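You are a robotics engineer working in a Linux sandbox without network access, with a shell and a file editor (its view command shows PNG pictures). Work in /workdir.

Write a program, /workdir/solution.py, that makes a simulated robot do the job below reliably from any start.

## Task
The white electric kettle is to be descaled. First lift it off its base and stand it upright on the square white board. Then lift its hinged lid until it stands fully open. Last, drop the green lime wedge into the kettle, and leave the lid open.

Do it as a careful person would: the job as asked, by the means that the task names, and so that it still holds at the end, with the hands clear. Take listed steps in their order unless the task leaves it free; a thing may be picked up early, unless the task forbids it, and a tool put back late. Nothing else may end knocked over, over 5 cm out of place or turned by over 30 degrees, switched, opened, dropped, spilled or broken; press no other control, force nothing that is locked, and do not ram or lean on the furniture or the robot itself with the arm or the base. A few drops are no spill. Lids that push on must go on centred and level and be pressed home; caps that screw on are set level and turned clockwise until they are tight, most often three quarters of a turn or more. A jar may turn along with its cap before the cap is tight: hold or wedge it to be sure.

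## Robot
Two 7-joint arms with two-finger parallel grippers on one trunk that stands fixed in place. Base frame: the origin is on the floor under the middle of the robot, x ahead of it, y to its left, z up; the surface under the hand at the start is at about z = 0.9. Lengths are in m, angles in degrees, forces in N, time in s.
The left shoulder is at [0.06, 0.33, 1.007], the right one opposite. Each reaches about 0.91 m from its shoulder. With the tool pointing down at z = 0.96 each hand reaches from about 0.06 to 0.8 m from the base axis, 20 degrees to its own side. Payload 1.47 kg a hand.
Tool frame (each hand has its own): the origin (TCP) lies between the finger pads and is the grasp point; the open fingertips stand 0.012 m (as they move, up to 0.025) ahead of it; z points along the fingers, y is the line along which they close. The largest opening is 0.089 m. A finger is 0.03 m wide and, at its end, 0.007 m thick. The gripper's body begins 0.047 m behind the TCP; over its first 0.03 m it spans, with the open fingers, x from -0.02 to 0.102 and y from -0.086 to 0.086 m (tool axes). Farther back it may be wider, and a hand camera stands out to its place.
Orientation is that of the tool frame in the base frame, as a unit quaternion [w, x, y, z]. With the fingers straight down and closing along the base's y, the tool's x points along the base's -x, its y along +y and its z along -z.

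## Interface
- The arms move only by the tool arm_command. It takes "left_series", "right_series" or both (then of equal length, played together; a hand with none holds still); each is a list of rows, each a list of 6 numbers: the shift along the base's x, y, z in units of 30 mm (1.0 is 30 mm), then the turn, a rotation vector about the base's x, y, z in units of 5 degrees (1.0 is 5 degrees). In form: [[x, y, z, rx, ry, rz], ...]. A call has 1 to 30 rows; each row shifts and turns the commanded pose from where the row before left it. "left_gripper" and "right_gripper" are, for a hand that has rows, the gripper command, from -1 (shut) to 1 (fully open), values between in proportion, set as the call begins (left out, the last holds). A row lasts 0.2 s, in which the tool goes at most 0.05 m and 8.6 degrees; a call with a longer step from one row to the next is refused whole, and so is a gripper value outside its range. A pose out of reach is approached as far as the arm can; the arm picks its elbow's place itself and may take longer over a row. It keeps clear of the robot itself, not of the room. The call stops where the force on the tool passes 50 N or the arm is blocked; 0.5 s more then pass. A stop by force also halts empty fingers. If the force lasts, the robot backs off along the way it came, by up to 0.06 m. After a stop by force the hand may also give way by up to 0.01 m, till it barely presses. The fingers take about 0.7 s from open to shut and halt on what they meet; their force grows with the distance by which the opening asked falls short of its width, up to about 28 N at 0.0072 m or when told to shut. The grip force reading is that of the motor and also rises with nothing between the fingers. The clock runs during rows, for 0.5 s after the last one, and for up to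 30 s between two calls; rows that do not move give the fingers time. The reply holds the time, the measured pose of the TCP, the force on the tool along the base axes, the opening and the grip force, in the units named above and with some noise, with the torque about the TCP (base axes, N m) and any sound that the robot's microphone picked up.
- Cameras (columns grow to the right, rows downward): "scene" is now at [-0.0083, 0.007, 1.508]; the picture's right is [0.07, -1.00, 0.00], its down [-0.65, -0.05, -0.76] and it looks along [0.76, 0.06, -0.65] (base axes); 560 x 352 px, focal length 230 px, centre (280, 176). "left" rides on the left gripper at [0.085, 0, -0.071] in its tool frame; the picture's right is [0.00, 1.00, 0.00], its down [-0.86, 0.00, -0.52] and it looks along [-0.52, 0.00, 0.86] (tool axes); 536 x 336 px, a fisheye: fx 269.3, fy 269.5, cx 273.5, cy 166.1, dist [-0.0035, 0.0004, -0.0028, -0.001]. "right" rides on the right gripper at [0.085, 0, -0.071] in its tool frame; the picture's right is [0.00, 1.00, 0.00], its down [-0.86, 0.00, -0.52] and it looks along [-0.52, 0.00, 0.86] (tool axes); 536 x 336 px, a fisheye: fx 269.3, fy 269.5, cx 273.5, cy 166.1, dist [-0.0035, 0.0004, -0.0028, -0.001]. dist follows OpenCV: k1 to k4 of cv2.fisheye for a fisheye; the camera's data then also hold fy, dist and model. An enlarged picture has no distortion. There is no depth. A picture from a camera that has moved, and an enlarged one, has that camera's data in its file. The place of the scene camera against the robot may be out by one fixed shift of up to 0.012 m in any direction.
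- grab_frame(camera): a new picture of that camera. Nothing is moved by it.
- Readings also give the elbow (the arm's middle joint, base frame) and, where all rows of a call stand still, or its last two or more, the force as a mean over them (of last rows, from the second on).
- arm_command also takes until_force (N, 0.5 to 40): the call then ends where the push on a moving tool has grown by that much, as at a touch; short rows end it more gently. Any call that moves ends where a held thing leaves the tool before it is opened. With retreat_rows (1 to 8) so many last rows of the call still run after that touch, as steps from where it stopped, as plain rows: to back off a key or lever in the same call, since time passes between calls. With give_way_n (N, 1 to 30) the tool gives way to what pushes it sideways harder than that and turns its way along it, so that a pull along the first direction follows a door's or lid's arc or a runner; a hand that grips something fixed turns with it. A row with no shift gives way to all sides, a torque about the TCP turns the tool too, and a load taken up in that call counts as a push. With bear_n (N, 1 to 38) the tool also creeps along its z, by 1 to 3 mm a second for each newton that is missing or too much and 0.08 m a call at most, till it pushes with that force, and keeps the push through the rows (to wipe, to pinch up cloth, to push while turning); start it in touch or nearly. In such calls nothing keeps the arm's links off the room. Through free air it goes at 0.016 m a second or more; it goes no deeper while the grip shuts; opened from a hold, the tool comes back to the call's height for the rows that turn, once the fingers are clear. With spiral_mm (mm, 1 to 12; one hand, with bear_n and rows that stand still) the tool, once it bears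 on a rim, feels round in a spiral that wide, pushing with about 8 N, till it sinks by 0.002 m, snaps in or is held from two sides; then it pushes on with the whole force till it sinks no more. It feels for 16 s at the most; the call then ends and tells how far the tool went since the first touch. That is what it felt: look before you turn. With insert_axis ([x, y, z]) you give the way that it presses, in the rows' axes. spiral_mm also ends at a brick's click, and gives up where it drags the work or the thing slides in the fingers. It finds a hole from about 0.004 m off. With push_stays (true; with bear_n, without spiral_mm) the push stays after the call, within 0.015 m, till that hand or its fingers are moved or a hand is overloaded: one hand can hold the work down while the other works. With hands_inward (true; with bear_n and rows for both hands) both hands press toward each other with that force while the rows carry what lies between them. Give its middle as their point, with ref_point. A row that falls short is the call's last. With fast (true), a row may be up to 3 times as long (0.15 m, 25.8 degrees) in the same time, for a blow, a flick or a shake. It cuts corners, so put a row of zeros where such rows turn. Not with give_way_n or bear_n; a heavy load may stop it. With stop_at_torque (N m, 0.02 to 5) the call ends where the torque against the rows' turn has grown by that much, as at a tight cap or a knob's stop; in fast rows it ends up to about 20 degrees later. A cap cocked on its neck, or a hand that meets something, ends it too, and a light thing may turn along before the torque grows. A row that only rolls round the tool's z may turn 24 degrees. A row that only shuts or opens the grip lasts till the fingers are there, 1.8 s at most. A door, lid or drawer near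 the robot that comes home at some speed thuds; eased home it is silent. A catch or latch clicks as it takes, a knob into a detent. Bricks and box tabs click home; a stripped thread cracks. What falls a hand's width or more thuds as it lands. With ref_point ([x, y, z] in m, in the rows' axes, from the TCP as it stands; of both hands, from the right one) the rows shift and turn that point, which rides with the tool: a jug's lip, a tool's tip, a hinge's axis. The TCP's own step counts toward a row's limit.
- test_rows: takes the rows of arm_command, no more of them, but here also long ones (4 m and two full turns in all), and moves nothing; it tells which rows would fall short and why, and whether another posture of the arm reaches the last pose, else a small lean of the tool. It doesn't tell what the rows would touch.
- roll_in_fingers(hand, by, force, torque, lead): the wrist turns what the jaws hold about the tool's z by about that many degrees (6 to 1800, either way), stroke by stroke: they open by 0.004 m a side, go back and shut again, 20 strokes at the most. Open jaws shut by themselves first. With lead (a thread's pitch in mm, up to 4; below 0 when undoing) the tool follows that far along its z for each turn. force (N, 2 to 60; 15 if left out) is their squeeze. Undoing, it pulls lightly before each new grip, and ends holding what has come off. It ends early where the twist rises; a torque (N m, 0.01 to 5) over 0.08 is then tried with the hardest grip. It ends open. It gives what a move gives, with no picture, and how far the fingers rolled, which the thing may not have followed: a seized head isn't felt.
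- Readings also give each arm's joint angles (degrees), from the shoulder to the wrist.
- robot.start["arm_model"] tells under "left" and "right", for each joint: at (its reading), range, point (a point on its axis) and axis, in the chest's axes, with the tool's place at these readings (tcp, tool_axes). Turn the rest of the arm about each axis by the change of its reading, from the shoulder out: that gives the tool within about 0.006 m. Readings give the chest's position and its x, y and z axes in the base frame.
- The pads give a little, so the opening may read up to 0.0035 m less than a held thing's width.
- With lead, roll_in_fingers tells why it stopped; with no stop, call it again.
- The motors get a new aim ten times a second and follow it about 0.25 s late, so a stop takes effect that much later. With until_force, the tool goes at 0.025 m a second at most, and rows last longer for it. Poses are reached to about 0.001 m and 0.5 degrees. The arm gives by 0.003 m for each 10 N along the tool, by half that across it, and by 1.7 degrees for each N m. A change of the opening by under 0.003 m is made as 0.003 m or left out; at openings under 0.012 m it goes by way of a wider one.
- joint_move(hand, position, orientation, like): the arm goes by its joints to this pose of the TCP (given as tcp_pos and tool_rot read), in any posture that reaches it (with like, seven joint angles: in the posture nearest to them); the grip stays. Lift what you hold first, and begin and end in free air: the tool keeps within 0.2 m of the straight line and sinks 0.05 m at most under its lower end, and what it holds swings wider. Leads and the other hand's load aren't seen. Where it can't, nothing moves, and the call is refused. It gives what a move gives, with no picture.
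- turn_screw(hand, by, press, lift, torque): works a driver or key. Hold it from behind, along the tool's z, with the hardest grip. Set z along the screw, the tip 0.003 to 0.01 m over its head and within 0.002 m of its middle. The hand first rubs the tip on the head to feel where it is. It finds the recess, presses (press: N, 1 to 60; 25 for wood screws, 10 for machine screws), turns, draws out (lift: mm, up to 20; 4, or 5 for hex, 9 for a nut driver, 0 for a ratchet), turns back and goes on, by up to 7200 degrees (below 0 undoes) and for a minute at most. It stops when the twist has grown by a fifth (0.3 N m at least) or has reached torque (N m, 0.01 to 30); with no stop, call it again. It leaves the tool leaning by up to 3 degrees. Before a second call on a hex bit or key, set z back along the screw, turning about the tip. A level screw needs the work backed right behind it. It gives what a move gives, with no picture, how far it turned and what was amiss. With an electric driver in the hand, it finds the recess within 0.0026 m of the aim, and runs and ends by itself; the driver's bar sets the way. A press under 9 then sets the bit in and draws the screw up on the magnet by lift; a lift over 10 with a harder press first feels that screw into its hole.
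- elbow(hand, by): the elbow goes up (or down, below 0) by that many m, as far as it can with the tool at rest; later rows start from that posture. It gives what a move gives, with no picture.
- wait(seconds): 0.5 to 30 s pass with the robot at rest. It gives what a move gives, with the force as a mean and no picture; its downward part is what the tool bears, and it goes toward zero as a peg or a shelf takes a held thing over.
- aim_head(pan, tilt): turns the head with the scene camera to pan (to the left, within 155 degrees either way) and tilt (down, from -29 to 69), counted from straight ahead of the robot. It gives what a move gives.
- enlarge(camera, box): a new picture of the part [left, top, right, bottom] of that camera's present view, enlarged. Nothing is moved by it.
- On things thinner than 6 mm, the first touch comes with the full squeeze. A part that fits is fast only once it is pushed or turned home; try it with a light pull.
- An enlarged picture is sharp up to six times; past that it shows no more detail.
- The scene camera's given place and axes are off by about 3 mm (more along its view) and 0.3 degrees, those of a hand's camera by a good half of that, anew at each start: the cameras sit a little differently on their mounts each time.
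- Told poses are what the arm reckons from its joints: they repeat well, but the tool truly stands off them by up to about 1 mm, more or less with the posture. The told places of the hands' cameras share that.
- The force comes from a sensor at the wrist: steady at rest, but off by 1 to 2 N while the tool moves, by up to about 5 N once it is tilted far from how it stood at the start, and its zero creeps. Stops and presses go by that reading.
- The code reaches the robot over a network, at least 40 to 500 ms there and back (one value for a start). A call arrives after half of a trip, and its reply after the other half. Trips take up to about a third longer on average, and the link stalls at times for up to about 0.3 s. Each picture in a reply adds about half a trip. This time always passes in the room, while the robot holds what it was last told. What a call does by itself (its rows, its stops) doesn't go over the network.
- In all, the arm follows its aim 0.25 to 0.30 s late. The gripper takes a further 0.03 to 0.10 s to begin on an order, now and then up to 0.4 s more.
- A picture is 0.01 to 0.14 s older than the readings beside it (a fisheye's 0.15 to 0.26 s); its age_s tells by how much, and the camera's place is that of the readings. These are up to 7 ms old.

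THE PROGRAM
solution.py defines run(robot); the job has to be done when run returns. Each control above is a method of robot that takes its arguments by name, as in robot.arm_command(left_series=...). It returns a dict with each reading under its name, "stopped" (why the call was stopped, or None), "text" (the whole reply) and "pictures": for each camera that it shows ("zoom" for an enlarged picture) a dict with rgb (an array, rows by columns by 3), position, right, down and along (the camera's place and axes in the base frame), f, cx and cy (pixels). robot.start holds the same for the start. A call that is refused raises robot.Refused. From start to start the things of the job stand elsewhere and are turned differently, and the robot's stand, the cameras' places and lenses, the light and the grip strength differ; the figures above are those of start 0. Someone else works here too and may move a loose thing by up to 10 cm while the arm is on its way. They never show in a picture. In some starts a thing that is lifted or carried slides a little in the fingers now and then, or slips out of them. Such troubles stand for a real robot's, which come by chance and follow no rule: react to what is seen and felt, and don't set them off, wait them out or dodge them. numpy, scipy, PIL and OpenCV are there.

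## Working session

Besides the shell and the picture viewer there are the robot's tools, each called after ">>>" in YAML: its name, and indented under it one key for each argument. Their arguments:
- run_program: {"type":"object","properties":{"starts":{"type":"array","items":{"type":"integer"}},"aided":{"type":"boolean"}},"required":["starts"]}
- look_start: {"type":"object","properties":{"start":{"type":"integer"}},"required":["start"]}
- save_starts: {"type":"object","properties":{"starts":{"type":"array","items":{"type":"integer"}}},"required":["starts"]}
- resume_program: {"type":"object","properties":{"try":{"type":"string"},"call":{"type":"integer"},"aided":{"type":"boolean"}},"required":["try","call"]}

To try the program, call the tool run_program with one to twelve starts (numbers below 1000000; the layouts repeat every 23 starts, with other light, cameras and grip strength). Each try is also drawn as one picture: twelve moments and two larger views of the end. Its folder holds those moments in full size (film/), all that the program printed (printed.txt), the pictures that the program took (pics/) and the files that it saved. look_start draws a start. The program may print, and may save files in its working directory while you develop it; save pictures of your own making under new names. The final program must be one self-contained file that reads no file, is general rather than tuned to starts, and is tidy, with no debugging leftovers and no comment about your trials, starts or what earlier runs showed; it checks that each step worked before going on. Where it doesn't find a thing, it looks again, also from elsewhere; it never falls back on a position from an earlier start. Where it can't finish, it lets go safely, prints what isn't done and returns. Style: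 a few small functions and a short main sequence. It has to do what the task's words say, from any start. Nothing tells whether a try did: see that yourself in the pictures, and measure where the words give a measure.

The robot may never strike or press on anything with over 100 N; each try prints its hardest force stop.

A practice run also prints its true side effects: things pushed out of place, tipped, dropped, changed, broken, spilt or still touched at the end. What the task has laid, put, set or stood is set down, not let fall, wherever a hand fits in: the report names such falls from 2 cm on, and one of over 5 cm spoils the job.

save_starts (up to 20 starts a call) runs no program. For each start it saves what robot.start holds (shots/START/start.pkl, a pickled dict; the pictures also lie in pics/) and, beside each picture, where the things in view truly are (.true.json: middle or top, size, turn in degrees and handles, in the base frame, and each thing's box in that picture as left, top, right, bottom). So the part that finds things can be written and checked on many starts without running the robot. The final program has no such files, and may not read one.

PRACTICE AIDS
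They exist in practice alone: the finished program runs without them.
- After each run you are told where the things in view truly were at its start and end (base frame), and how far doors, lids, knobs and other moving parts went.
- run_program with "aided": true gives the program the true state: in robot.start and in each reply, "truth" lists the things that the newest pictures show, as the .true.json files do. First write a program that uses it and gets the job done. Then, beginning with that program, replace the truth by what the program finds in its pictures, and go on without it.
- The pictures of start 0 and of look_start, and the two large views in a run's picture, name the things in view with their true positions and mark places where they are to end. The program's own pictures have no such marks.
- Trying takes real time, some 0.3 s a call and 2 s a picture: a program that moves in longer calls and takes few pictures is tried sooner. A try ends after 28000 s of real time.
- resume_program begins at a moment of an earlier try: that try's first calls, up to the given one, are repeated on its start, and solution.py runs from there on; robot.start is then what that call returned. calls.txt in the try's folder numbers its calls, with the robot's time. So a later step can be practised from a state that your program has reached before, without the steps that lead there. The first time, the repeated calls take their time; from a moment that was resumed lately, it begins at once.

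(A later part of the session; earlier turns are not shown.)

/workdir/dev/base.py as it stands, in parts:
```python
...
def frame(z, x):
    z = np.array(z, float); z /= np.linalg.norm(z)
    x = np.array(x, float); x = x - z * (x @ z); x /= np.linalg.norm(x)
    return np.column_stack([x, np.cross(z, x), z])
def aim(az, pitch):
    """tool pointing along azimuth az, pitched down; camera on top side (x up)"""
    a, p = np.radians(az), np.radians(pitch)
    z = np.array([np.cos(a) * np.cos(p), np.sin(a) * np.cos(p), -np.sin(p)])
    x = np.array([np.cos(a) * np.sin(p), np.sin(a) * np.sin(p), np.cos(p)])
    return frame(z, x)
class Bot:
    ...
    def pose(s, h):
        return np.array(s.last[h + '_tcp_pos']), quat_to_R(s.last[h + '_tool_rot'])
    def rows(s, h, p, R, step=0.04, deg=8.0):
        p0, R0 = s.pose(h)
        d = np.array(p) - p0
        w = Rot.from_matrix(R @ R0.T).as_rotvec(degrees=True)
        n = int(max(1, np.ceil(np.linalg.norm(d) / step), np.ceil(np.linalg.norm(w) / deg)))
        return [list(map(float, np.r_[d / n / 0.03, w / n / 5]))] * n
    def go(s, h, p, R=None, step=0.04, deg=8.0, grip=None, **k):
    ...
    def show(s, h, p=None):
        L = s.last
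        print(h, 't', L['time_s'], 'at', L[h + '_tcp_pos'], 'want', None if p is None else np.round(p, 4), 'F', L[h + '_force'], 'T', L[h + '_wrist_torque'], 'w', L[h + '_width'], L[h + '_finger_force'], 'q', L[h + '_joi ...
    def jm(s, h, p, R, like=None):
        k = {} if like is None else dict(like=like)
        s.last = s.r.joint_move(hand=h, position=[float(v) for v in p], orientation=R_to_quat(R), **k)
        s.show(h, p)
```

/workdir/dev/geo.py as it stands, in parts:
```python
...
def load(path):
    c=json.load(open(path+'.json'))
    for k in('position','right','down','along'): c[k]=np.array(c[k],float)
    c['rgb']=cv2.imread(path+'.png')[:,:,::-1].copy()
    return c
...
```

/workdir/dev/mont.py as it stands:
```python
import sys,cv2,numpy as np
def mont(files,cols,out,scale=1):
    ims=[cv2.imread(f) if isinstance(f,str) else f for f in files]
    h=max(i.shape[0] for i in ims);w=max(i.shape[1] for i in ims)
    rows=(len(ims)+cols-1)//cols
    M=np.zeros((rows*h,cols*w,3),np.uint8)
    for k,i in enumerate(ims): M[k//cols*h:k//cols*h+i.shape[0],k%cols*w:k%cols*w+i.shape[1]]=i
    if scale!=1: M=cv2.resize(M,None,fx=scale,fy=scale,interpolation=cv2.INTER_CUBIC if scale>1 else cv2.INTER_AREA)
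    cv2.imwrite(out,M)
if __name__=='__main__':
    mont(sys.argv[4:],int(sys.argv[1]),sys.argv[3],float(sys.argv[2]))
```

```bash
cd /workdir; cat > dev/kin.py <<'E'
import pickle, numpy as np, sys
sys.path.insert(0,'dev')
from base import *
from scipy.optimize import least_squares
np.set_printoptions(precision=3,suppress=True,linewidth=200)
S=pickle.load(open('shots/0/start.pkl','rb'))
def fk(h,q,pts=False):
    m=S['arm_model'][h]; R=np.eye(3); t=np.zeros(3); P=[]
    for i in range(7):
        a=np.array(m['axis'][i]);a=a/np.linalg.norm(a);p=np.array(m['point'][i])
        P.append(R@p+t+[0,0,1.007])
        r=Rot.from_rotvec(a*np.radians(q[i]-m['at'][i])).as_matrix()
        t=t+R@(p-r@p);R=R@r
    p=R@np.array(m['tcp'])+t+[0,0,1.007];RR=R@np.array(m['tool_axes']).T
    return (p,RR,np.array(P)) if pts else (p,RR)
def ik(h,p,R,q0,w=1e-5):
    rg=np.array(S['arm_model'][h]['range'])
    def f(q):
        a,B=fk(h,q)
        return np.r_[a-p,0.2*Rot.from_matrix(B@R.T).as_rotvec(),w*(q-q0)]
    r=least_squares(f,np.clip(q0,rg[:,0]+1,rg[:,1]-1),bounds=(rg[:,0],rg[:,1]),x_scale=50)
    return r.x,np.linalg.norm(r.fun[:6])
if __name__=='__main__':
    print(fk('right',[43.1, -38.2, -58.5, 121.8, 34.1, 35.0, -74.8]))
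    rng=np.random.default_rng(0)
    for pitch in (10,25,40):
      for p,az in [([0.764,-0.394,1.06],-22),([0.814,-0.394,1.12],-22),([0.5,-0.39,1.12],-10),([0.43,-0.14,1.06],5),([0.49,-0.12,1.06],35)]:
        print(pitch,p,az)
        for q0 in ([0,0,0,90,0,30,0],[0,20,0,90,90,30,-90],[0,20,0,90,-90,30,90],[-60,30,60,90,90,30,-90],[60,30,-60,90,-90,30,90]):
            q,e=ik('right',np.array(p),aim(az,pitch),np.array(q0,float))
            P=fk('right',q,True)[2]
            print('   ',q.round(0),round(e,4),'el',P[3],'wr',P[4])
E
python3 dev/kin.py
```

```text
(array([ 0.562, -0.481,  1.206]), array([[ 0.297,  0.501,  0.813],
       [ 0.172, -0.866,  0.47 ],
       [ 0.939,  0.   , -0.343]]))
10 [0.764, -0.394, 1.06] -22
    [ 21.  31. -17. 108.  42. -40. -20.] 0.0 el [ 0.248 -0.276  1.232] wr [ 0.537 -0.274  1.032]
    [ 61.  64. -82.  95. 153.   8. -89.] 0.0 el [ 0.235 -0.122  1.128] wr [ 0.567 -0.232  1.102]
    [  -8.   17.    6.  104. -135.   29.  140.] 0.0 el [ 0.197 -0.343  1.271] wr [ 0.53  -0.352  1.161]
    [-28.  42.  51. 101.  43. -60. -57.] 0.0 el [ 0.275 -0.399  1.201] wr [ 0.556 -0.241  1.062]
    [  32.   22.  -40.  101. -137.   19.  156.] 0.0 el [ 0.204 -0.279  1.263] wr [ 0.538 -0.336  1.171]
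10 [0.814, -0.394, 1.12] -22
    [ -11.   24.    9.   88. -120.   23.  122.] 0.0 el [ 0.224 -0.353  1.254] wr [ 0.571 -0.365  1.202]
    [ 46.  53. -64.  76. 130.  -5. -82.] 0.0 el [ 0.267 -0.185  1.164] wr [ 0.615 -0.232  1.152]
    [  -6.   24.    3.   87. -119.   21.  123.] 0.0 el [ 0.225 -0.345  1.255] wr [ 0.572 -0.365  1.204]
    [-17.  44.  43.  78.  56. -49. -72.] 0.0 el [ 0.29  -0.363  1.193] wr [ 0.612 -0.234  1.14 ]
    [  28.   30.  -43.   83. -117.    7.  139.] 0.0 el [ 0.237 -0.278  1.241] wr [ 0.579 -0.353  1.219]
10 [0.5, -0.39, 1.12] -10
    [ -8. -30.   5. 167.   9. -37.  -4.] 0.0 el [-0.039 -0.311  1.287] wr [ 0.249 -0.341  1.088]
    [ -41.  -46.   37.  149.  147.   14. -123.] 0.0 el [-0.056 -0.186  1.241] wr [ 0.279 -0.286  1.204]
    [  20.  -44.  -30.  151. -142.   17.  124.] 0.0 el [-0.091 -0.414  1.249] wr [ 0.257 -0.411  1.204]
    [ -51.  -53.   45.  152.  138.   20. -106.] 0.0 el [-0.046 -0.141  1.211] wr [ 0.277 -0.276  1.183]
    [  35.  -53.  -42.  154. -133.   26.  106.] 0.0 el [-0.093 -0.478  1.215] wr [ 0.251 -0.421  1.183]
10 [0.43, -0.14, 1.06] 5
    [  39.  -41.   -0.  162. -117.   38.  129.] 0.0 el [-0.059 -0.426  1.262] wr [ 0.201 -0.219  1.15 ]
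    [ 29. -11.  31. 163.  63. -61. -21.] 0.0 el [ 0.036 -0.312  1.303] wr [ 0.173 -0.135  1.033]
    [  27.  -41.    9.  161. -118.   31.  134.] 0.0 el [-0.082 -0.392  1.261] wr [ 0.202 -0.215  1.155]
    [-26. -71.  73. 152. 148.   4. -82.] 0.0 el [-0.162 -0.165  1.118] wr [ 0.179 -0.086  1.092]
    [  62.  -45.  -20.  164. -118.   51.  121.] 0.0 el [-0.005 -0.489  1.25 ] wr [ 0.2   -0.225  1.142]
10 [0.49, -0.12, 1.06] 35
    [ -30.  -46.   52.  155.  142.   44. -118.] 0.0 el [-0.08  -0.2    1.235] wr [ 0.257 -0.201  1.138]
    [  -3.  -30.   26.  151.  147.   31. -141.] 0.0 el [-0.045 -0.302  1.284] wr [ 0.272 -0.214  1.161]
    [  81.  -47.  -60.  147. -169.   19.  131.] 0.0 el [ 0.075 -0.529  1.228] wr [ 0.331 -0.302  1.152]
    [ -27.  -43.   49.  154.  143.   42. -121.] 0.0 el [-0.076 -0.214  1.245] wr [ 0.259 -0.202  1.141]
    [  86.  -55.  -66.  148. -160.   22.  114.] 0.0 el [ 0.093 -0.561  1.192] wr [ 0.335 -0.314  1.133]
25 [0.764, -0.394, 1.06] -22
    [ -0.  18.  -7. 100. -95.  13. 104.] 0.0 el [ 0.199 -0.337  1.27 ] wr [ 0.536 -0.382  1.181]
    [ 15.  29.  -6.  89.  96. -27. -79.] 0.0 el [ 0.242 -0.288  1.238] wr [ 0.579 -0.239  1.151]
    [ -5.  18.  -1. 100. -96.  14. 104.] 0.0 el [ 0.199 -0.344  1.27 ] wr [ 0.536 -0.382  1.181]
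    [-21.  36.  44.  88.  77. -45. -82.] 0.0 el [ 0.261 -0.368  1.223] wr [ 0.581 -0.239  1.155]
    [ 38.  27. -55. 100. -79.  -3. 101.] 0.0 el [ 0.212 -0.267  1.255] wr [ 0.535 -0.382  1.178]
25 [0.814, -0.394, 1.12] -22
    [ 38.  33. -52.  93.  -1.   2.  30.] 0.0 el [ 0.234 -0.248  1.234] wr [ 0.567 -0.335  1.164]
    [  -2.   52.   28.   34.  112.  -47. -128.] 0.0001 el [ 0.319 -0.313  1.152] wr [ 0.647 -0.262  1.267]
    [-10.  24.   6.  86. -73.  18.  78.] 0.0 el [ 0.225 -0.353  1.254] wr [ 0.572 -0.376  1.209]
    [  -7.   54.   49.   36.   93.  -53. -125.] 0.0001 el [ 0.321 -0.323  1.15 ] wr [ 0.647 -0.259  1.264]
    [ 18.  26. -30.  89. -49.   8.  66.] 0.0 el [ 0.228 -0.302  1.251] wr [ 0.568 -0.369  1.196]
25 [0.5, -0.39, 1.12] -10
    [-12. -39.   5. 161.   1.  -6.   3.] 0.0 el [-0.081 -0.294  1.267] wr [ 0.248 -0.349  1.155]
    [-26. -40.  28. 152.  77.   2. -59.] 0.0 el [-0.066 -0.241  1.262] wr [ 0.274 -0.284  1.188]
    [  6. -39. -22. 151. -81.   5.  68.] 0.0 el [-0.085 -0.366  1.264] wr [ 0.256 -0.418  1.198]
    [-43. -47.  39. 150.  88.  14. -64.] 0.0 el [-0.055 -0.178  1.235] wr [ 0.278 -0.282  1.194]
    [ 30. -49. -38. 150. -92.  22.  71.] 0.0 el [-0.091 -0.456  1.23 ] wr [ 0.257 -0.42   1.201]
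25 [0.43, -0.14, 1.06] 5
    [ -7. -53.  46. 167.  11.  -4.  29.] 0.0 el [-0.144 -0.266  1.214] wr [ 0.182 -0.199  1.104]
    [ 15. -25.  42. 151.  95. -32. -54.] 0.0 el [-0.037 -0.319  1.288] wr [ 0.183 -0.1    1.124]
    [ 21. -42.   7. 158. -86.  17.  99.] 0.0 el [-0.089 -0.381  1.26 ] wr [ 0.219 -0.234  1.176]
    [-19. -64.  65. 159.  80.  10. -24.] 0.0 el [-0.165 -0.202  1.154] wr [ 0.175 -0.131  1.101]
    [ 59. -45. -20. 158. -95.  41.  99.] 0.0 el [-0.014 -0.486  1.249] wr [ 0.219 -0.234  1.176]
25 [0.49, -0.12, 1.06] 35
    [ -13.  -34.   39.  147.  113.   23. -102.] 0.0 el [-0.057 -0.269  1.274] wr [ 0.27  -0.184  1.179]
    [   8.  -27.   21.  145.  117.   12. -112.] 0.0 el [-0.03  -0.323  1.291] wr [ 0.277 -0.184  1.191]
    [ -4. -18.   8. 152. -61. -33.  45.] 0.0 el [ 0.022 -0.32   1.302] wr [ 0.319 -0.305  1.116]
    [-22. -39.  45. 148. 113.  29. -98.] 0.0 el [-0.069 -0.237  1.259] wr [ 0.267 -0.184  1.173]
    [  75.  -37.  -58.  141. -127.    4.   95.] 0.0 el [ 0.064 -0.488  1.259] wr [ 0.353 -0.309  1.171]
40 [0.764, -0.394, 1.06] -22
    [ 18.  19. -25. 101. -26.  15.  42.] 0.0 el [ 0.201 -0.308  1.268] wr [ 0.536 -0.357  1.175]
    [ 57.  46. -76.  97.  58.  25. -15.] 0.0 el [ 0.223 -0.173  1.2  ] wr [ 0.552 -0.288  1.162]
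    [-18.  19.  16.  98. -52.  22.  58.] 0.0 el [ 0.199 -0.36   1.268] wr [ 0.54  -0.373  1.188]
    [ -16.   50.   54.   50.  103.  -60. -126.] 0.0 el [ 0.307 -0.359  1.17 ] wr [ 0.639 -0.277  1.253]
    [ 16.  19. -23. 101. -28.  16.  43.] 0.0 el [ 0.201 -0.311  1.269] wr [ 0.536 -0.358  1.176]
40 [0.814, -0.394, 1.12] -22
    [ 11.  27. -18.  80. -16.  28.  32.] 0.0 el [ 0.236 -0.311  1.246] wr [ 0.585 -0.345  1.229]
    [ 44.  48. -72.  77.  48.  36.  -4.] 0.0 el [ 0.258 -0.207  1.192] wr [ 0.596 -0.3    1.221]
    [-20.  28.  24.  78. -47.  35.  48.] 0.0 el [ 0.236 -0.372  1.243] wr [ 0.587 -0.363  1.239]
    [  -9.   58.   67.   27.   90.  -61. -139.] 0.0363 el [ 0.325 -0.323  1.143] wr [ 0.641 -0.293  1.292]
    [  9.  26. -15.  80. -19.  28.  33.] 0.0 el [ 0.236 -0.316  1.247] wr [ 0.585 -0.346  1.23 ]
40 [0.5, -0.39, 1.12] -10
    [ -9. -39.   1. 149.  -3.  19.   5.] 0.0 el [-0.08  -0.307  1.269] wr [ 0.265 -0.355  1.221]
    [-45. -46.  33. 146.  50.  30. -33.] 0.0 el [-0.047 -0.183  1.243] wr [ 0.281 -0.309  1.23 ]
    [ 28. -45. -31. 145. -53.  32.  41.] 0.0 el [-0.08  -0.436  1.247] wr [ 0.269 -0.4    1.234]
    [-59. -53.  41. 144.  64.  40. -42.] 0.0 el [-0.019 -0.131  1.213] wr [ 0.287 -0.301  1.235]
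    [ 45. -53. -40. 143. -67.  44.  49.] 0.0 el [-0.065 -0.501  1.216] wr [ 0.272 -0.408  1.241]
40 [0.43, -0.14, 1.06] 5
    [  2. -46.  30. 158.  -0.  18.  29.] 0.0 el [-0.121 -0.311  1.242] wr [ 0.202 -0.197  1.168]
    [-23. -65.  54. 153.  57.  32. -12.] 0.0 el [-0.155 -0.192  1.16 ] wr [ 0.193 -0.144  1.162]
    [ 39. -40.  -5. 154. -55.  30.  68.] 0.0 el [-0.052 -0.426  1.265] wr [ 0.229 -0.228  1.197]
    [-28. -70.  56. 153.  64.  38. -17.] 0.0 el [-0.156 -0.168  1.133] wr [ 0.193 -0.139  1.163]
    [ 66. -44. -25. 152. -71.  46.  78.] 0.0 el [ 0.01  -0.495  1.25 ] wr [ 0.238 -0.231  1.206]
40 [0.49, -0.12, 1.06] 35
    [ 40. -27. -13. 151.  13.   7. -22.] 0.0 el [-0.001 -0.396  1.291] wr [ 0.282 -0.231  1.165]
    [ -3. -29.  29. 145.  64.  20. -60.] 0.0 el [-0.042 -0.298  1.285] wr [ 0.277 -0.189  1.189]
    [ 70. -37. -49. 147. -54.  15.  28.] 0.0 el [ 0.048 -0.482  1.263] wr [ 0.321 -0.283  1.167]
    [-28. -40.  47. 143.  80.  36. -68.] 0.0 el [-0.065 -0.219  1.254] wr [ 0.28  -0.182  1.196]
    [ 80. -44. -55. 145. -67.  22.  37.] 0.0 el [ 0.07  -0.515  1.24 ] wr [ 0.329 -0.288  1.172]
```

```bash
cd /workdir; cat > dev/e2.py <<'E'
def truth(L, name):
    for t in L.get('truth', []) if isinstance(L.get('truth'), list) else L['truth']['things']:
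        if t['name'] == name: return t
def zoom_at(robot, P, half=0.16):
    c = robot.grab_frame(camera='scene')['pictures']['scene']
    d = np.array(P) - c['position']; z = d @ c['along']
    u, v = c['cx'] + c['f'] * (d @ c['right']) / z, c['cy'] + c['f'] * (d @ c['down']) / z
    h = half / z * c['f']
    r = robot.enlarge(camera='scene', box=[int(max(0, u - 1.5 * h)), int(max(0, v - h)), int(min(560, u + 1.5 * h)), int(min(352, v + h))])
    print('  truth', truth(r, 'electric kettle'), truth(r, 'kettle lid'))
def grip(w): return 2 * w / 0.089 - 1
def run(robot):
    b = Bot(robot)
    lid = truth(robot.start, 'kettle lid'); board = truth(robot.start, 'pineapple board')
    b.go('left', [0.33, 0.33, 1.28])
    robot.aim_head(pan=-15, tilt=38)
    ax = np.array(lid['centre']) + [-0.0005, 0.002, 0]
    u = np.array([np.cos(np.radians(-117)), np.sin(np.radians(-117)), 0])
    G = ax + 0.109 * u; G[2] = 1.057
    R = aim(-24, 35)
    b.jm('right', [0.5, -0.36, 1.2], aim(-10, 40), like=[0, -30, 0, 140, 0, 20, 0])
    b.go('right', G - 0.12 * R[:, 2], R, grip=grip(0.048))
    robot.grab_frame(camera='right')
    b.go('right', G - 0.05 * R[:, 2], R, step=0.02)
    robot.grab_frame(camera='right')
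    b.go('right', G, R, step=0.01, until_force=6)
    robot.grab_frame(camera='right'); zoom_at(robot, G)
    b.last = robot.arm_command(right_series=[[0] * 6] * 4, right_gripper=-1); b.show('right')
    robot.grab_frame(camera='right')
    for i in range(3):
        b.go('right', b.pose('right')[0] + [0, 0, 0.02], R, step=0.005)
        b.last = robot.wait(seconds=0.5); b.show('right')
        zoom_at(robot, G)
    robot.grab_frame(camera='right')
    b.go('right', b.pose('right')[0] + [-0.25, 0.015, 0], R, step=0.015)
    robot.grab_frame(camera='right'); zoom_at(robot, b.pose('right')[0])
    b.last = robot.wait(seconds=5); b.show('right')
    zoom_at(robot, b.pose('right')[0])
E
cat dev/base.py dev/e2.py > solution.py
```

```text
(no output)
```

>>> run_program:
  starts: [0]
  aided: true

```text
start 0: the program ran to its end; ended at 38 s after 33 calls; force stops 0; side effects: kettle is still touched; picture: runs/004_start0/film.png
truly, at the start (base frame, m): electric kettle middle [0.804, -0.318, 1.017], turned -117.0 degrees; pineapple board middle [0.43, -0.03, 0.906], turned -90.0 degrees; kettle lid middle [0.815, -0.299, 1.116], turned to -0.0 degrees (shut 0.0, open 85.0); lime wedge middle [0.496, 0.486, 0.911], turned -144.0 degrees; urn spigot middle [0.585, 0.006, 1.08], turned to 0.0 degrees (shut 0.0, open 60.0); urn lid middle [0.715, -0.095, 1.285], turned -128.0 degrees
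truly, at the end (base frame, m): electric kettle middle [0.555, -0.305, 1.078], turned -118.0 degrees; pineapple board middle [0.43, -0.03, 0.906], turned -90.0 degrees; kettle lid middle [0.565, -0.289, 1.178], turned to -0.0 degrees (shut 0.0, open 85.0); lime wedge middle [0.496, 0.486, 0.911], turned -144.0 degrees; kettle switch middle [0.519, -0.37, 0.996], turned to -0.0 degrees (shut 0.0, open 14.0); blender dial middle [0.671, -0.457, 0.974], turned to 0.0 degrees (shut 0.0, open 90.0); blender jar middle [0.749, -0.52, 1.139], turned -98.0 degrees; blender rotor middle [0.753, -0.496, 1.052], turned to 0.0 degrees (shut 0.0, open 360.0); blender base middle [0.74, -0.494, 0.973], turned -98.0 degrees; blender lid middle [0.753, -0.496, 1.267], turned -98.0 degrees; kettle base cord middle [0.749, -0.265, 0.925]; urn switch middle [0.616, -0.104, 0.972], turned to -12.0 degrees (shut -12.0, open 12.0); coffee urn cord middle [0.745, -0.197, 0.934]; coffee urn middle [0.683, -0.07, 1.095], turned -128.0 degrees; kettle base middle [0.814, -0.292, 0.914], turned -115.0 degrees; urn lid middle [0.715, -0.095, 1.285], turned -128.0 degrees
truly, parts that move: kettle lid turns from 0 (shut) to 85 (open) degrees: -0 at the start, -0 to -0 on the way, -0 at the end; urn spigot turns from 0 (shut) to 60 (open) degrees: 0 at the start, 0 to 0 on the way, 0 at the end; blender dial turns from 0 (shut) to 90 (open) degrees: 0 at the start, 0 to 0 on the way, 0 at the end; blender rotor turns from 0 (shut) to 360 (open) degrees: 0 at the start, 0 to 0 on the way, 0 at the end; urn switch turns from -12 (shut) to 12 (open) degrees: -12 at the start, -12 to -12 on the way, -12 at the end; kettle switch turns from 0 (shut) to 14 (open) degrees: 0 at the start, 0 to 0 on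 the way, -0 at the end
stop None
right t 23.3 at [0.7647, -0.3937, 1.0967] want None F [-0.6, -0.1, -11.4] T [-0.98, 0.43, 0.03] w 0.024 27.8 q [-38.3, 20.2, 41.1, 96.0, -70.0, 29.7, 70.2] el [0.1899, -0.389, 1.268] stop None
  truth {'name': 'electric kettle', 'centre': [0.804, -0.32, 1.059], 'size': [0.197, 0.134, 0.198], 'yaw': -117.0, 'tilt': 4, 'foot_top_z': [0.953, 1.165]} {'name': 'kettle lid', 'centre': [0.813, -0.304, 1.158], 'handles': [[0.826, -0.279, 1.173]], 'moves': 'turns', 'axis': [0.89, -0.46, -0.01], 'pivot': [0.791, -0.347, 1.158], 'now': -0.0, 'shut_open': [0.0, 85.0]}
right t 25.5 at [0.7648, -0.3932, 1.1167] want [ 0.7647 -0.3937  1.1167] F [-0.4, 0.1, -11.6] T [-1.02, 0.44, -0.01] w 0.024 27.8 q [-38.8, 19.6, 42.4, 94.2, -65.7, 31.7, 66.2] el [0.1869, -0.387, 1.27] stop None
right t 26.7 at [0.765, -0.394, 1.1166] want None F [-0.3, 0.1, -11.5] T [-1.0, 0.45, 0.0] w 0.024 27.7 q [-38.9, 19.6, 42.4, 94.1, -65.6, 31.6, 66.0] el [0.1869, -0.387, 1.27] stop None
  truth {'name': 'electric kettle', 'centre': [0.804, -0.32, 1.079], 'size': [0.197, 0.134, 0.198], 'yaw': -118.0, 'tilt': 4, 'foot_top_z': [0.972, 1.186]} {'name': 'kettle lid', 'centre': [0.814, -0.305, 1.179], 'handles': [[0.827, -0.28, 1.193]], 'moves': 'turns', 'axis': [0.89, -0.46, -0.02], 'pivot': [0.792, -0.348, 1.178], 'now': -0.0, 'shut_open': [0.0, 85.0]}
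right t 31.4 at [0.5153, -0.3787, 1.1166] want [ 0.515  -0.379   1.1166] F [-0.1, 0.0, -11.3] T [-0.99, 0.45, -0.01] w 0.024 28.0 q [-24.0, -37.4, 18.5, 148.7, -21.0, 15.7, 38.1] el [-0.0599, -0.259, 1.2703] stop None
  truth {'name': 'electric kettle', 'centre': [0.555, -0.305, 1.079], 'size': [0.197, 0.134, 0.198], 'yaw': -118.0, 'tilt': 4, 'foot_top_z': [0.972, 1.185]} {'name': 'kettle lid', 'centre': [0.565, -0.289, 1.178], 'handles': [[0.578, -0.265, 1.192]], 'moves': 'turns', 'axis': [0.89, -0.46, -0.02], 'pivot': [0.542, -0.332, 1.178], 'now': -0.0, 'shut_open': [0.0, 85.0]}
right t 37.6 at [0.5155, -0.3787, 1.1164] want None F [-0.1, -0.2, -11.2] T [-0.96, 0.48, 0.02] w 0.024 28.5 q [-24.0, -37.3, 18.5, 148.7, -21.0, 15.7, 38.1] el [-0.0591, -0.2591, 1.2698] stop None
  truth {'name': 'electric kettle', 'centre': [0.555, -0.305, 1.078], 'size': [0.197, 0.134, 0.198], 'yaw': -118.0, 'tilt': 4, 'foot_top_z': [0.972, 1.185]} {'name': 'kettle lid', 'centre': [0.565, -0.289, 1.178], 'handles': [[0.578, -0.265, 1.192]], 'moves': 'turns', 'axis': [0.89, -0.46, -0.02], 'pivot': [0.542, -0.332, 1.178], 'now': -0.0, 'shut_open': [0.0, 85.0]}
```

```bash
cd /workdir; grep -v truth runs/004_start0/printed.txt | cut -c1-230; cat runs/004_start0/calls.txt | tr '\n' ';'; ls runs/004_start0/pics/*.png;  python3 dev/mont.py 3 1 dev/m1.png $(ls runs/004_start0/pics/*{right,zoom}.png | grep -v 000_)
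```

```text
left t 2.8 at [0.3304, 0.3292, 1.2796] want [0.33 0.33 1.28] F [0.2, -0.1, -0.1] T [0.02, 0.02, 0.01] w 0.0888 0.0 q [27.6, -25.6, -15.2, 85.6, -7.4, 118.9, -169.8] el [-0.0051, 0.3799, 1.2931] stop None
right t 7.5 at [0.4996, -0.3599, 1.1999] want [ 0.5  -0.36  1.2 ] F [-0.3, -0.1, 0.1] T [-0.02, -0.03, 0.0] w 0.0888 0.1 q [-8.7, -39.5, 5.2, 136.3, -4.1, 33.7, 9.2] el [-0.084, -0.303, 1.266] stop None
right t 9.3 at [0.6751, -0.3536, 1.1257] want [ 0.6752 -0.3541  1.1258] F [-0.5, -0.3, -0.1] T [0.0, -0.07, 0.04] w 0.0476 0.1 q [-45.1, -3.7, 44.1, 115.7, -50.7, 22.3, 64.4] el [0.099, -0.3179, 1.302] stop None
right t 10.9 at [0.7278, -0.3781, 1.0864] want [ 0.7276 -0.3775  1.0857] F [-0.6, -0.4, 0.3] T [0.01, -0.04, 0.06] w 0.0476 0.1 q [-41.9, 12.7, 42.9, 105.5, -69.2, 26.5, 74.2] el [0.16, -0.3711, 1.284] stop None
right t 13.7 at [0.7651, -0.394, 1.0567] want [ 0.765  -0.3941  1.057 ] F [-0.2, -0.3, 0.1] T [0.0, -0.01, 0.03] w 0.0476 0.0 q [-37.2, 22.6, 39.3, 98.0, -77.0, 28.0, 77.1] el [0.2, -0.3941, 1.2619] stop None
right t 16.0 at [0.7643, -0.3942, 1.0561] want None F [-1.6, -0.2, -0.2] T [-0.49, 0.27, 0.12] w 0.024 28.3 q [-37.1, 22.5, 39.3, 97.9, -76.8, 28.8, 76.1] el [0.2, -0.3941, 1.2619] stop None
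right t 18.8 at [0.7653, -0.3928, 1.0762] want [ 0.7643 -0.3942  1.0761] F [-1.2, 1.1, -11.3] T [-0.9, 0.47, 0.1] w 0.024 28.2 q [-38.0, 21.2, 40.1, 97.3, -73.2, 28.0, 74.4] el [0.1939, -0.3919, 1.2661] stop None
right t 20.0 at [0.7651, -0.394, 1.0769] want None F [-0.6, -0.1, -11.2] T [-0.98, 0.47, 0.03] w 0.024 28.0 q [-38.0, 21.2, 40.1, 97.3, -73.3, 28.0, 74.5] el [0.1939, -0.3919, 1.2661] stop None
right t 22.2 at [0.7646, -0.3936, 1.0966] want [ 0.7651 -0.394   1.0969] F [-0.5, -0.1, -11.3] T [-0.98, 0.44, 0.02] w 0.024 27.9 q [-38.3, 20.2, 41.1, 96.0, -70.0, 29.7, 70.2] el [0.1899, -0.389, 1.268] stop None
right t 23.3 at [0.7647, -0.3937, 1.0967] want None F [-0.6, -0.1, -11.4] T [-0.98, 0.43, 0.03] w 0.024 27.8 q [-38.3, 20.2, 41.1, 96.0, -70.0, 29.7, 70.2] el [0.1899, -0.389, 1.268] stop None
right t 25.5 at [0.7648, -0.3932, 1.1167] want [ 0.7647 -0.3937  1.1167] F [-0.4, 0.1, -11.6] T [-1.02, 0.44, -0.01] w 0.024 27.8 q [-38.8, 19.6, 42.4, 94.2, -65.7, 31.7, 66.2] el [0.1869, -0.387, 1.27] stop None
right t 26.7 at [0.765, -0.394, 1.1166] want None F [-0.3, 0.1, -11.5] T [-1.0, 0.45, 0.0] w 0.024 27.7 q [-38.9, 19.6, 42.4, 94.1, -65.6, 31.6, 66.0] el [0.1869, -0.387, 1.27] stop None
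right t 31.4 at [0.5153, -0.3787, 1.1166] want [ 0.515  -0.379   1.1166] F [-0.1, 0.0, -11.3] T [-0.99, 0.45, -0.01] w 0.024 28.0 q [-24.0, -37.4, 18.5, 148.7, -21.0, 15.7, 38.1] el [-0.0599, -0.259, 1.2703] stop None
right t 37.6 at [0.5155, -0.3787, 1.1164] want None F [-0.1, -0.2, -11.2] T [-0.96, 0.48, 0.02] w 0.024 28.5 q [-24.0, -37.3, 18.5, 148.7, -21.0, 15.7, 38.1] el [-0.0591, -0.2591, 1.2698] stop None
1 2.8 s arm_command;2 4.2 s aim_head;3 7.5 s joint_move;4 9.3 s arm_command;5 9.4 s grab_frame;6 10.9 s arm_command;7 11.1 s grab_frame;8 13.7 s arm_command;9 13.9 s grab_frame;10 14.1 s grab_frame;11 14.3 s enlarge;12 16.0 s arm_command;13 16.1 s grab_frame;14 18.8 s arm_command;15 20.0 s wait;16 20.1 s grab_frame;17 20.3 s enlarge;18 22.2 s arm_command;19 23.3 s wait;20 23.4 s grab_frame;21 23.7 s enlarge;22 25.5 s arm_command;23 26.7 s wait;24 26.8 s grab_frame;25 27.0 s enlarge;26 27.2 s grab_frame;27 31.4 s arm_command;28 31.5 s grab_frame;29 31.7 s grab_frame;30 31.9 s enlarge;31 37.6 s wait;32 37.7 s grab_frame;33 37.9 s enlarge;runs/004_start0/pics/000_left.png
runs/004_start0/pics/000_right.png
runs/004_start0/pics/000_scene.png
runs/004_start0/pics/006_right.png
runs/004_start0/pics/008_right.png
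runs/004_start0/pics/011_right.png
runs/004_start0/pics/012_scene.png
runs/004_start0/pics/013_zoom.png
runs/004_start0/pics/015_right.png
runs/004_start0/pics/019_scene.png
runs/004_start0/pics/020_zoom.png
runs/004_start0/pics/023_scene.png
runs/004_start0/pics/024_zoom.png
runs/004_start0/pics/027_scene.png
runs/004_start0/pics/028_zoom.png
runs/004_start0/pics/029_right.png
runs/004_start0/pics/031_right.png
runs/004_start0/pics/032_scene.png
runs/004_start0/pics/033_zoom.png
runs/004_start0/pics/036_scene.png
runs/004_start0/pics/037_zoom.png
```

View /workdir/dev/m1.png

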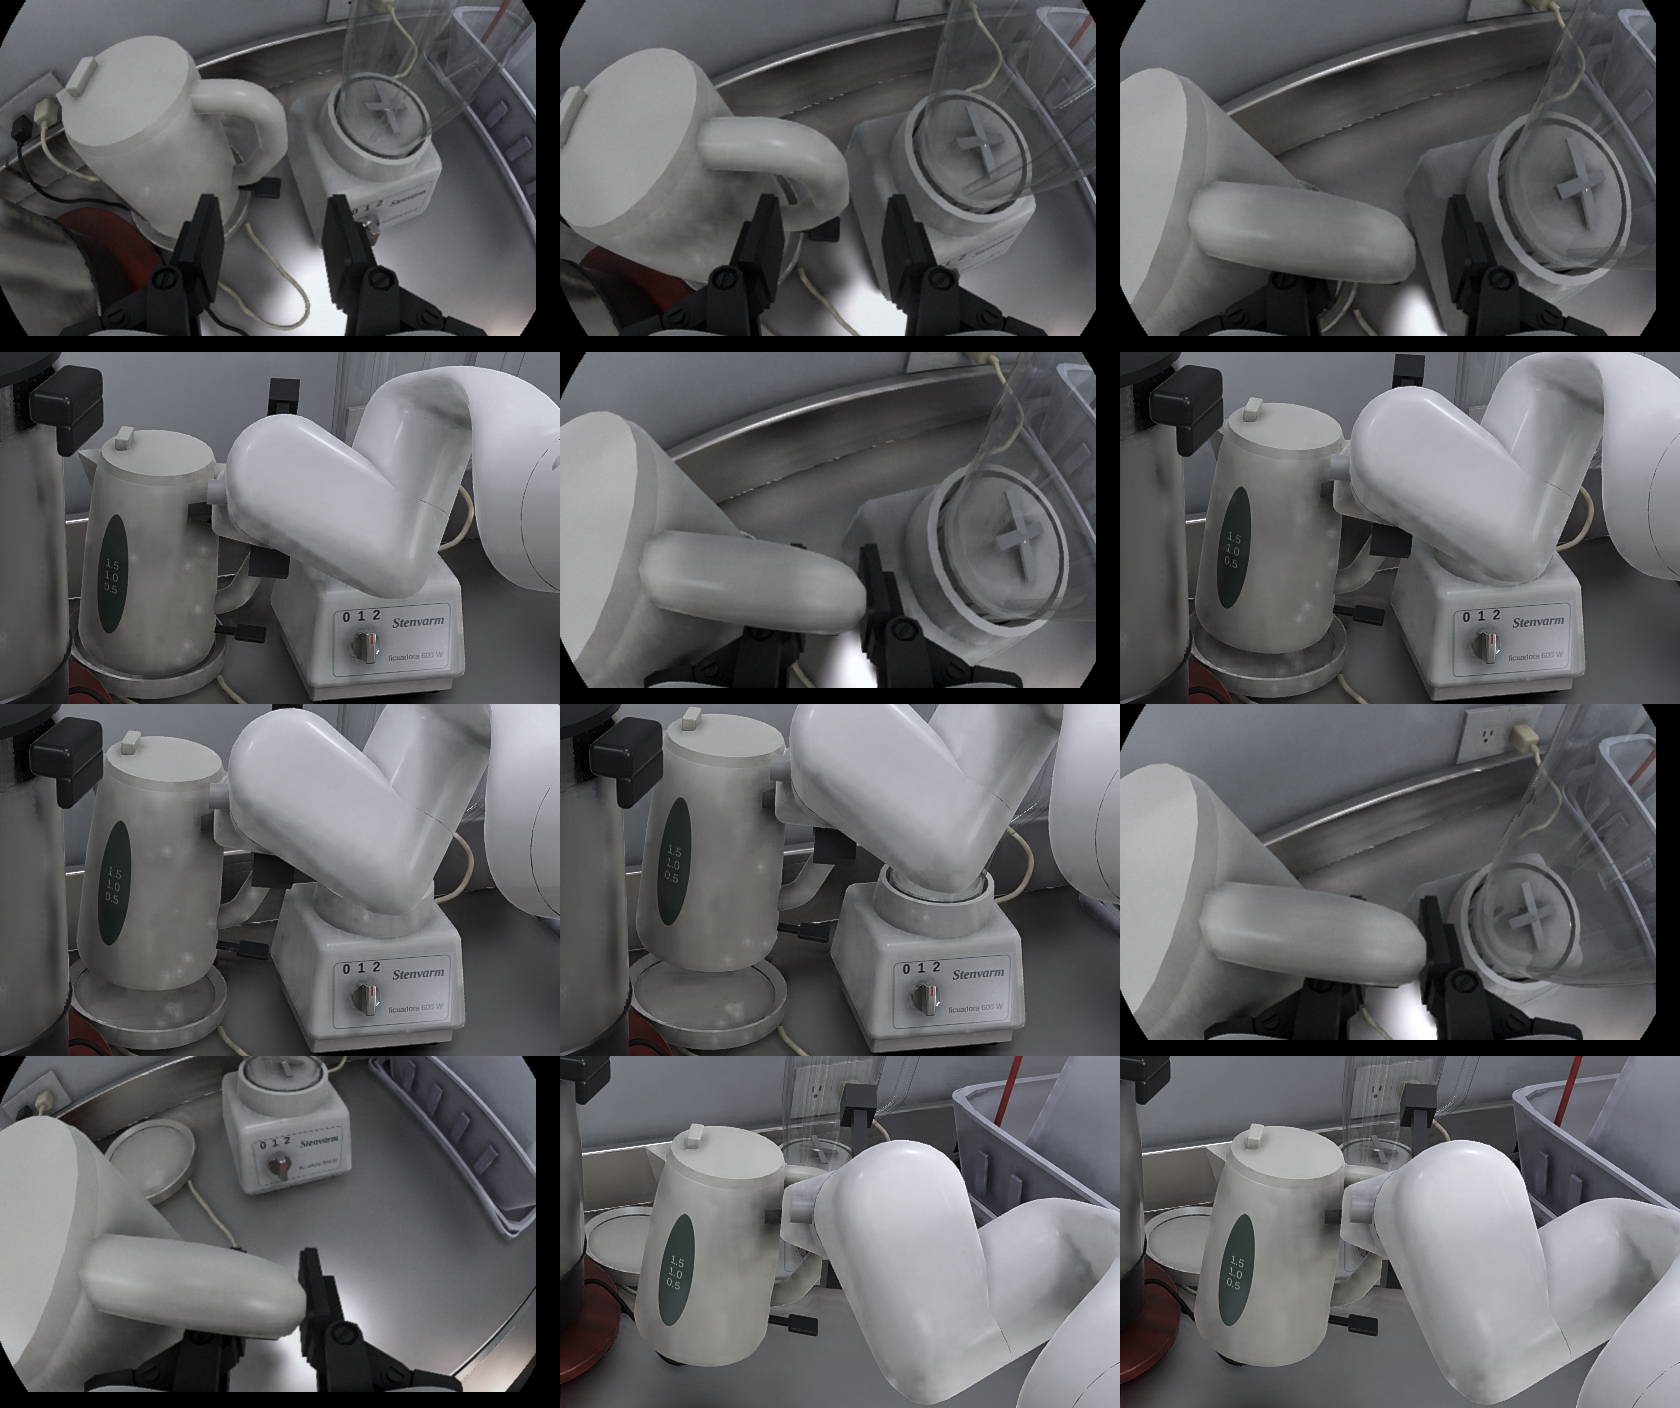

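```bash
cd /workdir; cat > dev/e3.py <<'E'
MEM = {}
def note(L):
    T = L.get('truth', [])
    for t in (T if isinstance(T, list) else T['things']): MEM[t['name']] = t
def zoom_at(robot, P, half=0.16):
    c = robot.grab_frame(camera='scene')['pictures']['scene']
    d = np.array(P) - c['position']; z = d @ c['along']
    u, v = c['cx'] + c['f'] * (d @ c['right']) / z, c['cy'] + c['f'] * (d @ c['down']) / z
    h = half / z * c['f']
    r = robot.enlarge(camera='scene', box=[int(max(0, u - 1.5 * h)), int(max(0, v - h)), int(min(560, u + 1.5 * h)), int(min(352, v + h))])
    note(r)
    k, l = MEM['electric kettle'], MEM['kettle lid']
    print('  truth', k['centre'], k['yaw'], k['tilt'], k['foot_top_z'], l['now'], l['centre'], l['pivot'], l['handles'])
def grip(w): return 2 * w / 0.089 - 1
def flat(a): return np.array([np.cos(np.radians(a)), np.sin(np.radians(a)), 0])
def turn(axis, a): return Rot.from_rotvec(np.array(axis) * np.radians(a)).as_matrix()
UP = np.array([0, 0, 1.])
def follow(b, h, poses, **k):
    p0, R0 = b.pose(h); rows = []
    for p, R in poses:
        rows.append(list(map(float, np.r_[(p - p0) / 0.03, Rot.from_matrix(R @ R0.T).as_rotvec(degrees=True) / 5]))); p0, R0 = p, R
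    print(b.r.test_rows(**{h + '_series': rows})['text'])
    b.last = b.r.arm_command(**{h + '_series': rows}, **k); b.show(h, p0)
def run(robot):
    b = Bot(robot); note(robot.start)
    lid = MEM['kettle lid']; board = MEM['pineapple board']
    b.go('left', [0.33, 0.33, 1.28])
    robot.aim_head(pan=-15, tilt=42)
    ax = np.array(lid['centre']) + [-0.0005, 0.002, 0]
    u = flat(-117); v = flat(-27)
    G = ax + 0.109 * u; G[2] = 1.057
    R = turn(v, -2) @ aim(-24, 35)
    b.jm('right', [0.5, -0.36, 1.2], aim(-10, 40), like=[0, -30, 0, 140, 0, 20, 0])
    b.go('right', G - 0.12 * R[:, 2], R, grip=grip(0.048))
    b.go('right', G - 0.05 * R[:, 2], R, step=0.02)
    b.go('right', G, R, step=0.01, until_force=6)
    b.last = robot.arm_command(right_series=[[0] * 6] * 4, right_gripper=-1); b.show('right')
    R = turn(v, -4) @ aim(-24, 35)
    b.go('right', G + [0, 0, 0.045], R, step=0.005)
    zoom_at(robot, G)
    b.go('right', G + [-0.30, 0.015, 0.045], R, step=0.015)
    zoom_at(robot, b.pose('right')[0])
    Y = -85
    R = turn(UP, Y + 117) @ R
    P = np.array(board['centre']) + 0.113 * flat(Y); P[2] = G[2] + 0.02
    b.go('right', P, R, step=0.015, deg=4)
    zoom_at(robot, P + [0, 0.05, -0.03])
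    b.go('right', P - [0, 0, 0.04], R, step=0.002, until_force=8)
    b.last = robot.wait(seconds=0.5); b.show('right')
    zoom_at(robot, P + [0, 0.05, -0.03])
    b.last = robot.arm_command(right_series=[[0] * 6] * 4, right_gripper=grip(0.046)); b.show('right')
    b.go('right', b.pose('right')[0] - 0.09 * R[:, 2], R, step=0.015)
    robot.grab_frame(camera='right')
    zoom_at(robot, P + [0, 0.05, -0.03])
    b.go('right', b.pose('right')[0] + [0, 0, 0.12], R, step=0.03)
    robot.grab_frame(camera='right')
    # lid
    lid = MEM['kettle lid']; Y = MEM['electric kettle']['yaw']
    piv = np.array(lid['pivot']); tab = np.array(lid['handles'][0]); axis = flat(Y + 90)
    R = frame(-UP, axis)
    T = tab + [0, 0, 0.0245 - 0.005]
    b.go('right', T + [0, 0, 0.06], R, grip=grip(0.032))
    robot.grab_frame(camera='right')
    b.go('right', T - [0, 0, 0.01], R, step=0.004, until_force=3)
    b.go('right', b.pose('right')[0] + [0, 0, 0.002], R)
    robot.grab_frame(camera='right'); zoom_at(robot, tab, 0.1)
    b.last = robot.arm_command(right_series=[[0] * 6] * 4, right_gripper=-1); b.show('right')
    robot.grab_frame(camera='right'); zoom_at(robot, tab, 0.1)
    T = b.pose('right')[0]
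    for a0, a1 in [(0, 20), (20, 50), (50, 75), (75, 82), (82, 87)]:
        follow(b, 'right', [(piv + turn(axis, a) @ (T - piv), turn(axis, a) @ R) for a in np.linspace(a0, a1, 1 + (a1 - a0) // 2)[1:]])
        zoom_at(robot, tab, 0.15)
    robot.grab_frame(camera='right')
    b.last = robot.arm_command(right_series=[[0] * 6] * 4, right_gripper=grip(0.03)); b.show('right')
    zoom_at(robot, tab, 0.15)
    p, R = b.pose('right')
    b.go('right', p - 0.08 * R[:, 2], R, step=0.015)
    robot.grab_frame(camera='right')
    b.last = robot.wait(seconds=3)
    zoom_at(robot, tab, 0.15)
    # lime looks
    lime = np.array(MEM['lime wedge']['centre'])
    for az, pitch in [(0, 90)]:
        b.go('left', lime + [0, 0, 0.12])
        robot.grab_frame(camera='left')
        robot.enlarge(camera='left', box=[220, 80, 330, 190])
        b.go('left', lime + [0.05, 0.05, 0.05])
        robot.grab_frame(camera='left')
        b.go('left', lime + [-0.06, -0.03, 0.05])
        robot.grab_frame(camera='left')
E
cat dev/base.py dev/e3.py > solution.py
```

```text
(no output)
```

>>> run_program:
  starts: [0]
  aided: true

```text
start 0: the program ran to its end; ended at 84 s after 74 calls; force stops 0; side effects: none; picture: runs/005_start0/film.png
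truly, at the start (base frame, m): electric kettle middle [0.804, -0.318, 1.017], turned -117.0 degrees; pineapple board middle [0.43, -0.03, 0.906], turned -90.0 degrees; kettle lid middle [0.815, -0.299, 1.116], turned to -0.0 degrees (shut 0.0, open 85.0); lime wedge middle [0.496, 0.486, 0.911], turned -144.0 degrees; urn spigot middle [0.585, 0.006, 1.08], turned to 0.0 degrees (shut 0.0, open 60.0); urn lid middle [0.715, -0.095, 1.285], turned -128.0 degrees
truly, at the end (base frame, m): electric kettle middle [0.438, -0.061, 1.011], turned -86.0 degrees; pineapple board middle [0.43, -0.03, 0.906], turned -90.0 degrees; kettle lid middle [0.439, -0.078, 1.16], turned to 84.9 degrees (shut 0.0, open 85.0); lime wedge middle [0.496, 0.486, 0.911], turned -144.0 degrees; kettle switch middle [0.443, -0.141, 0.934], turned to 0.0 degrees (shut 0.0, open 14.0); urn spigot middle [0.585, 0.006, 1.08], turned to 0.0 degrees (shut 0.0, open 60.0); urn lid middle [0.715, -0.095, 1.285], turned -128.0 degrees; coffee urn middle [0.683, -0.07, 1.095], turned -128.0 degrees; coffee urn cord middle [0.745, -0.197, 0.934]; wooden trivet middle [0.715, -0.095, 0.914], turned -128.0 degrees; kettle base cord middle [0.749, -0.265, 0.925]; blender lid middle [0.753, -0.496, 1.267], turned -98.0 degrees; blender jar middle [0.749, -0.52, 1.139], turned -98.0 degrees
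truly, parts that move: kettle lid turns from 0 (shut) to 85 (open) degrees: -0 at the start, -0 to 85 on the way, 84.9 at the end; urn spigot turns from 0 (shut) to 60 (open) degrees: 0 at the start, 0 to 0 on the way, 0 at the end; blender dial turns from 0 (shut) to 90 (open) degrees: 0 at the start, 0 to 0 on the way, 0 at the end; blender rotor turns from 0 (shut) to 360 (open) degrees: 0 at the start, 0 to 0 on the way, 0 at the end; urn switch turns from -12 (shut) to 12 (open) degrees: -12 at the start, -12 to -12 on the way, -12 at the end; kettle switch turns from 0 (shut) to 14 (open) degrees: 0 at the start, 0 to 0 on the way, 0 at the end
41] stop None
  truth [0.438, -0.059, 1.011] -86.0 0 [0.912, 1.11] 50.2 [0.437, -0.05, 1.147] [0.44, -0.083, 1.112] [[0.437, -0.041, 1.178]]
every row is in reach
right t 63.4 at [0.4404, -0.094, 1.1944] want [ 0.4405 -0.0946  1.1948] F [-0.9, -0.4, -5.5] T [-0.06, 0.01, 0.0] w 0.012 27.6 q [3.9, -15.5, -3.3, 121.9, 73.6, 88.4, -16.6] el [0.0329, -0.3351, 1.303] stop None
  truth [0.438, -0.059, 1.011] -86.0 0 [0.912, 1.11] 74.7 [0.439, -0.067, 1.158] [0.44, -0.083, 1.112] [[0.439, -0.072, 1.189]]
every row is in reach
right t 65.2 at [0.4414, -0.1047, 1.1926] want [ 0.4412 -0.1045  1.1928] F [-0.3, 0.6, -6.9] T [-0.06, 0.13, -0.04] w 0.012 27.8 q [3.6, -14.2, -6.1, 125.0, 79.0, 92.3, -21.4] el [0.039, -0.337, 1.304] stop None
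  truth [0.438, -0.059, 1.011] -86.0 0 [0.912, 1.11] 82.0 [0.439, -0.074, 1.159] [0.44, -0.083, 1.112] [[0.44, -0.082, 1.19]]
every row is in reach
right t 66.8 at [0.4413, -0.111, 1.1907] want [ 0.4417 -0.1115  1.1906] F [-0.6, 0.8, -8.5] T [-0.34, -0.03, -0.01] w 0.012 28.2 q [3.4, -13.1, -7.6, 126.6, 81.8, 95.1, -24.1] el [0.045, -0.3379, 1.3037] stop None
  truth [0.438, -0.061, 1.011] -86.0 0 [0.912, 1.11] 85.0 [0.439, -0.078, 1.16] [0.439, -0.085, 1.112] [[0.439, -0.088, 1.19]]
right t 70.4 at [0.4413, -0.1109, 1.1906] want None F [-0.1, 0.2, -0.4] T [0.0, 0.04, 0.0] w 0.0296 0.0 q [3.4, -13.0, -7.5, 126.6, 81.8, 95.1, -24.1] el [0.045, -0.3379, 1.3037] stop None
  truth [0.438, -0.061, 1.011] -86.0 0 [0.912, 1.11] 84.9 [0.439, -0.078, 1.16] [0.439, -0.085, 1.112] [[0.439, -0.088, 1.19]]
right t 72.6 at [0.4458, -0.1915, 1.1968] want [ 0.4469 -0.1905  1.1957] F [0.2, -0.3, -0.3] T [-0.01, 0.04, 0.06] w 0.0296 0.0 q [-1.6, -9.3, -15.2, 121.8, 76.4, 106.6, -25.1] el [0.062, -0.344, 1.304] stop None
  truth [0.438, -0.061, 1.011] -86.0 0 [0.912, 1.11] 84.9 [0.439, -0.078, 1.16] [0.439, -0.085, 1.112] [[0.439, -0.088, 1.19]]
left t 79.4 at [0.4956, 0.4863, 1.0311] want [0.496 0.486 1.031] F [-0.2, 0.2, -0.1] T [-0.01, -0.04, 0.01] w 0.0888 0.1 q [78.6, -41.4, -74.6, 107.0, -39.6, 87.1, -168.7] el [0.0729, 0.52, 1.2361] stop None
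left t 81.8 at [0.5458, 0.5358, 0.9608] want [0.546 0.536 0.961] F [0.1, 0.1, 0.3] T [0.0, -0.01, 0.01] w 0.0888 0.0 q [91.9, -45.7, -92.4, 100.9, -46.4, 80.7, -171.9] el [0.1189, 0.5389, 1.21] stop None
left t 83.6 at [0.4356, 0.4564, 0.9615] want [0.436 0.456 0.961] F [0.0, -0.1, -0.5] T [0.03, -0.02, 0.01] w 0.0888 0.0 q [63.8, -46.7, -66.5, 128.9, -43.0, 78.0, -162.9] el [0.015, 0.53, 1.2231] stop None
```

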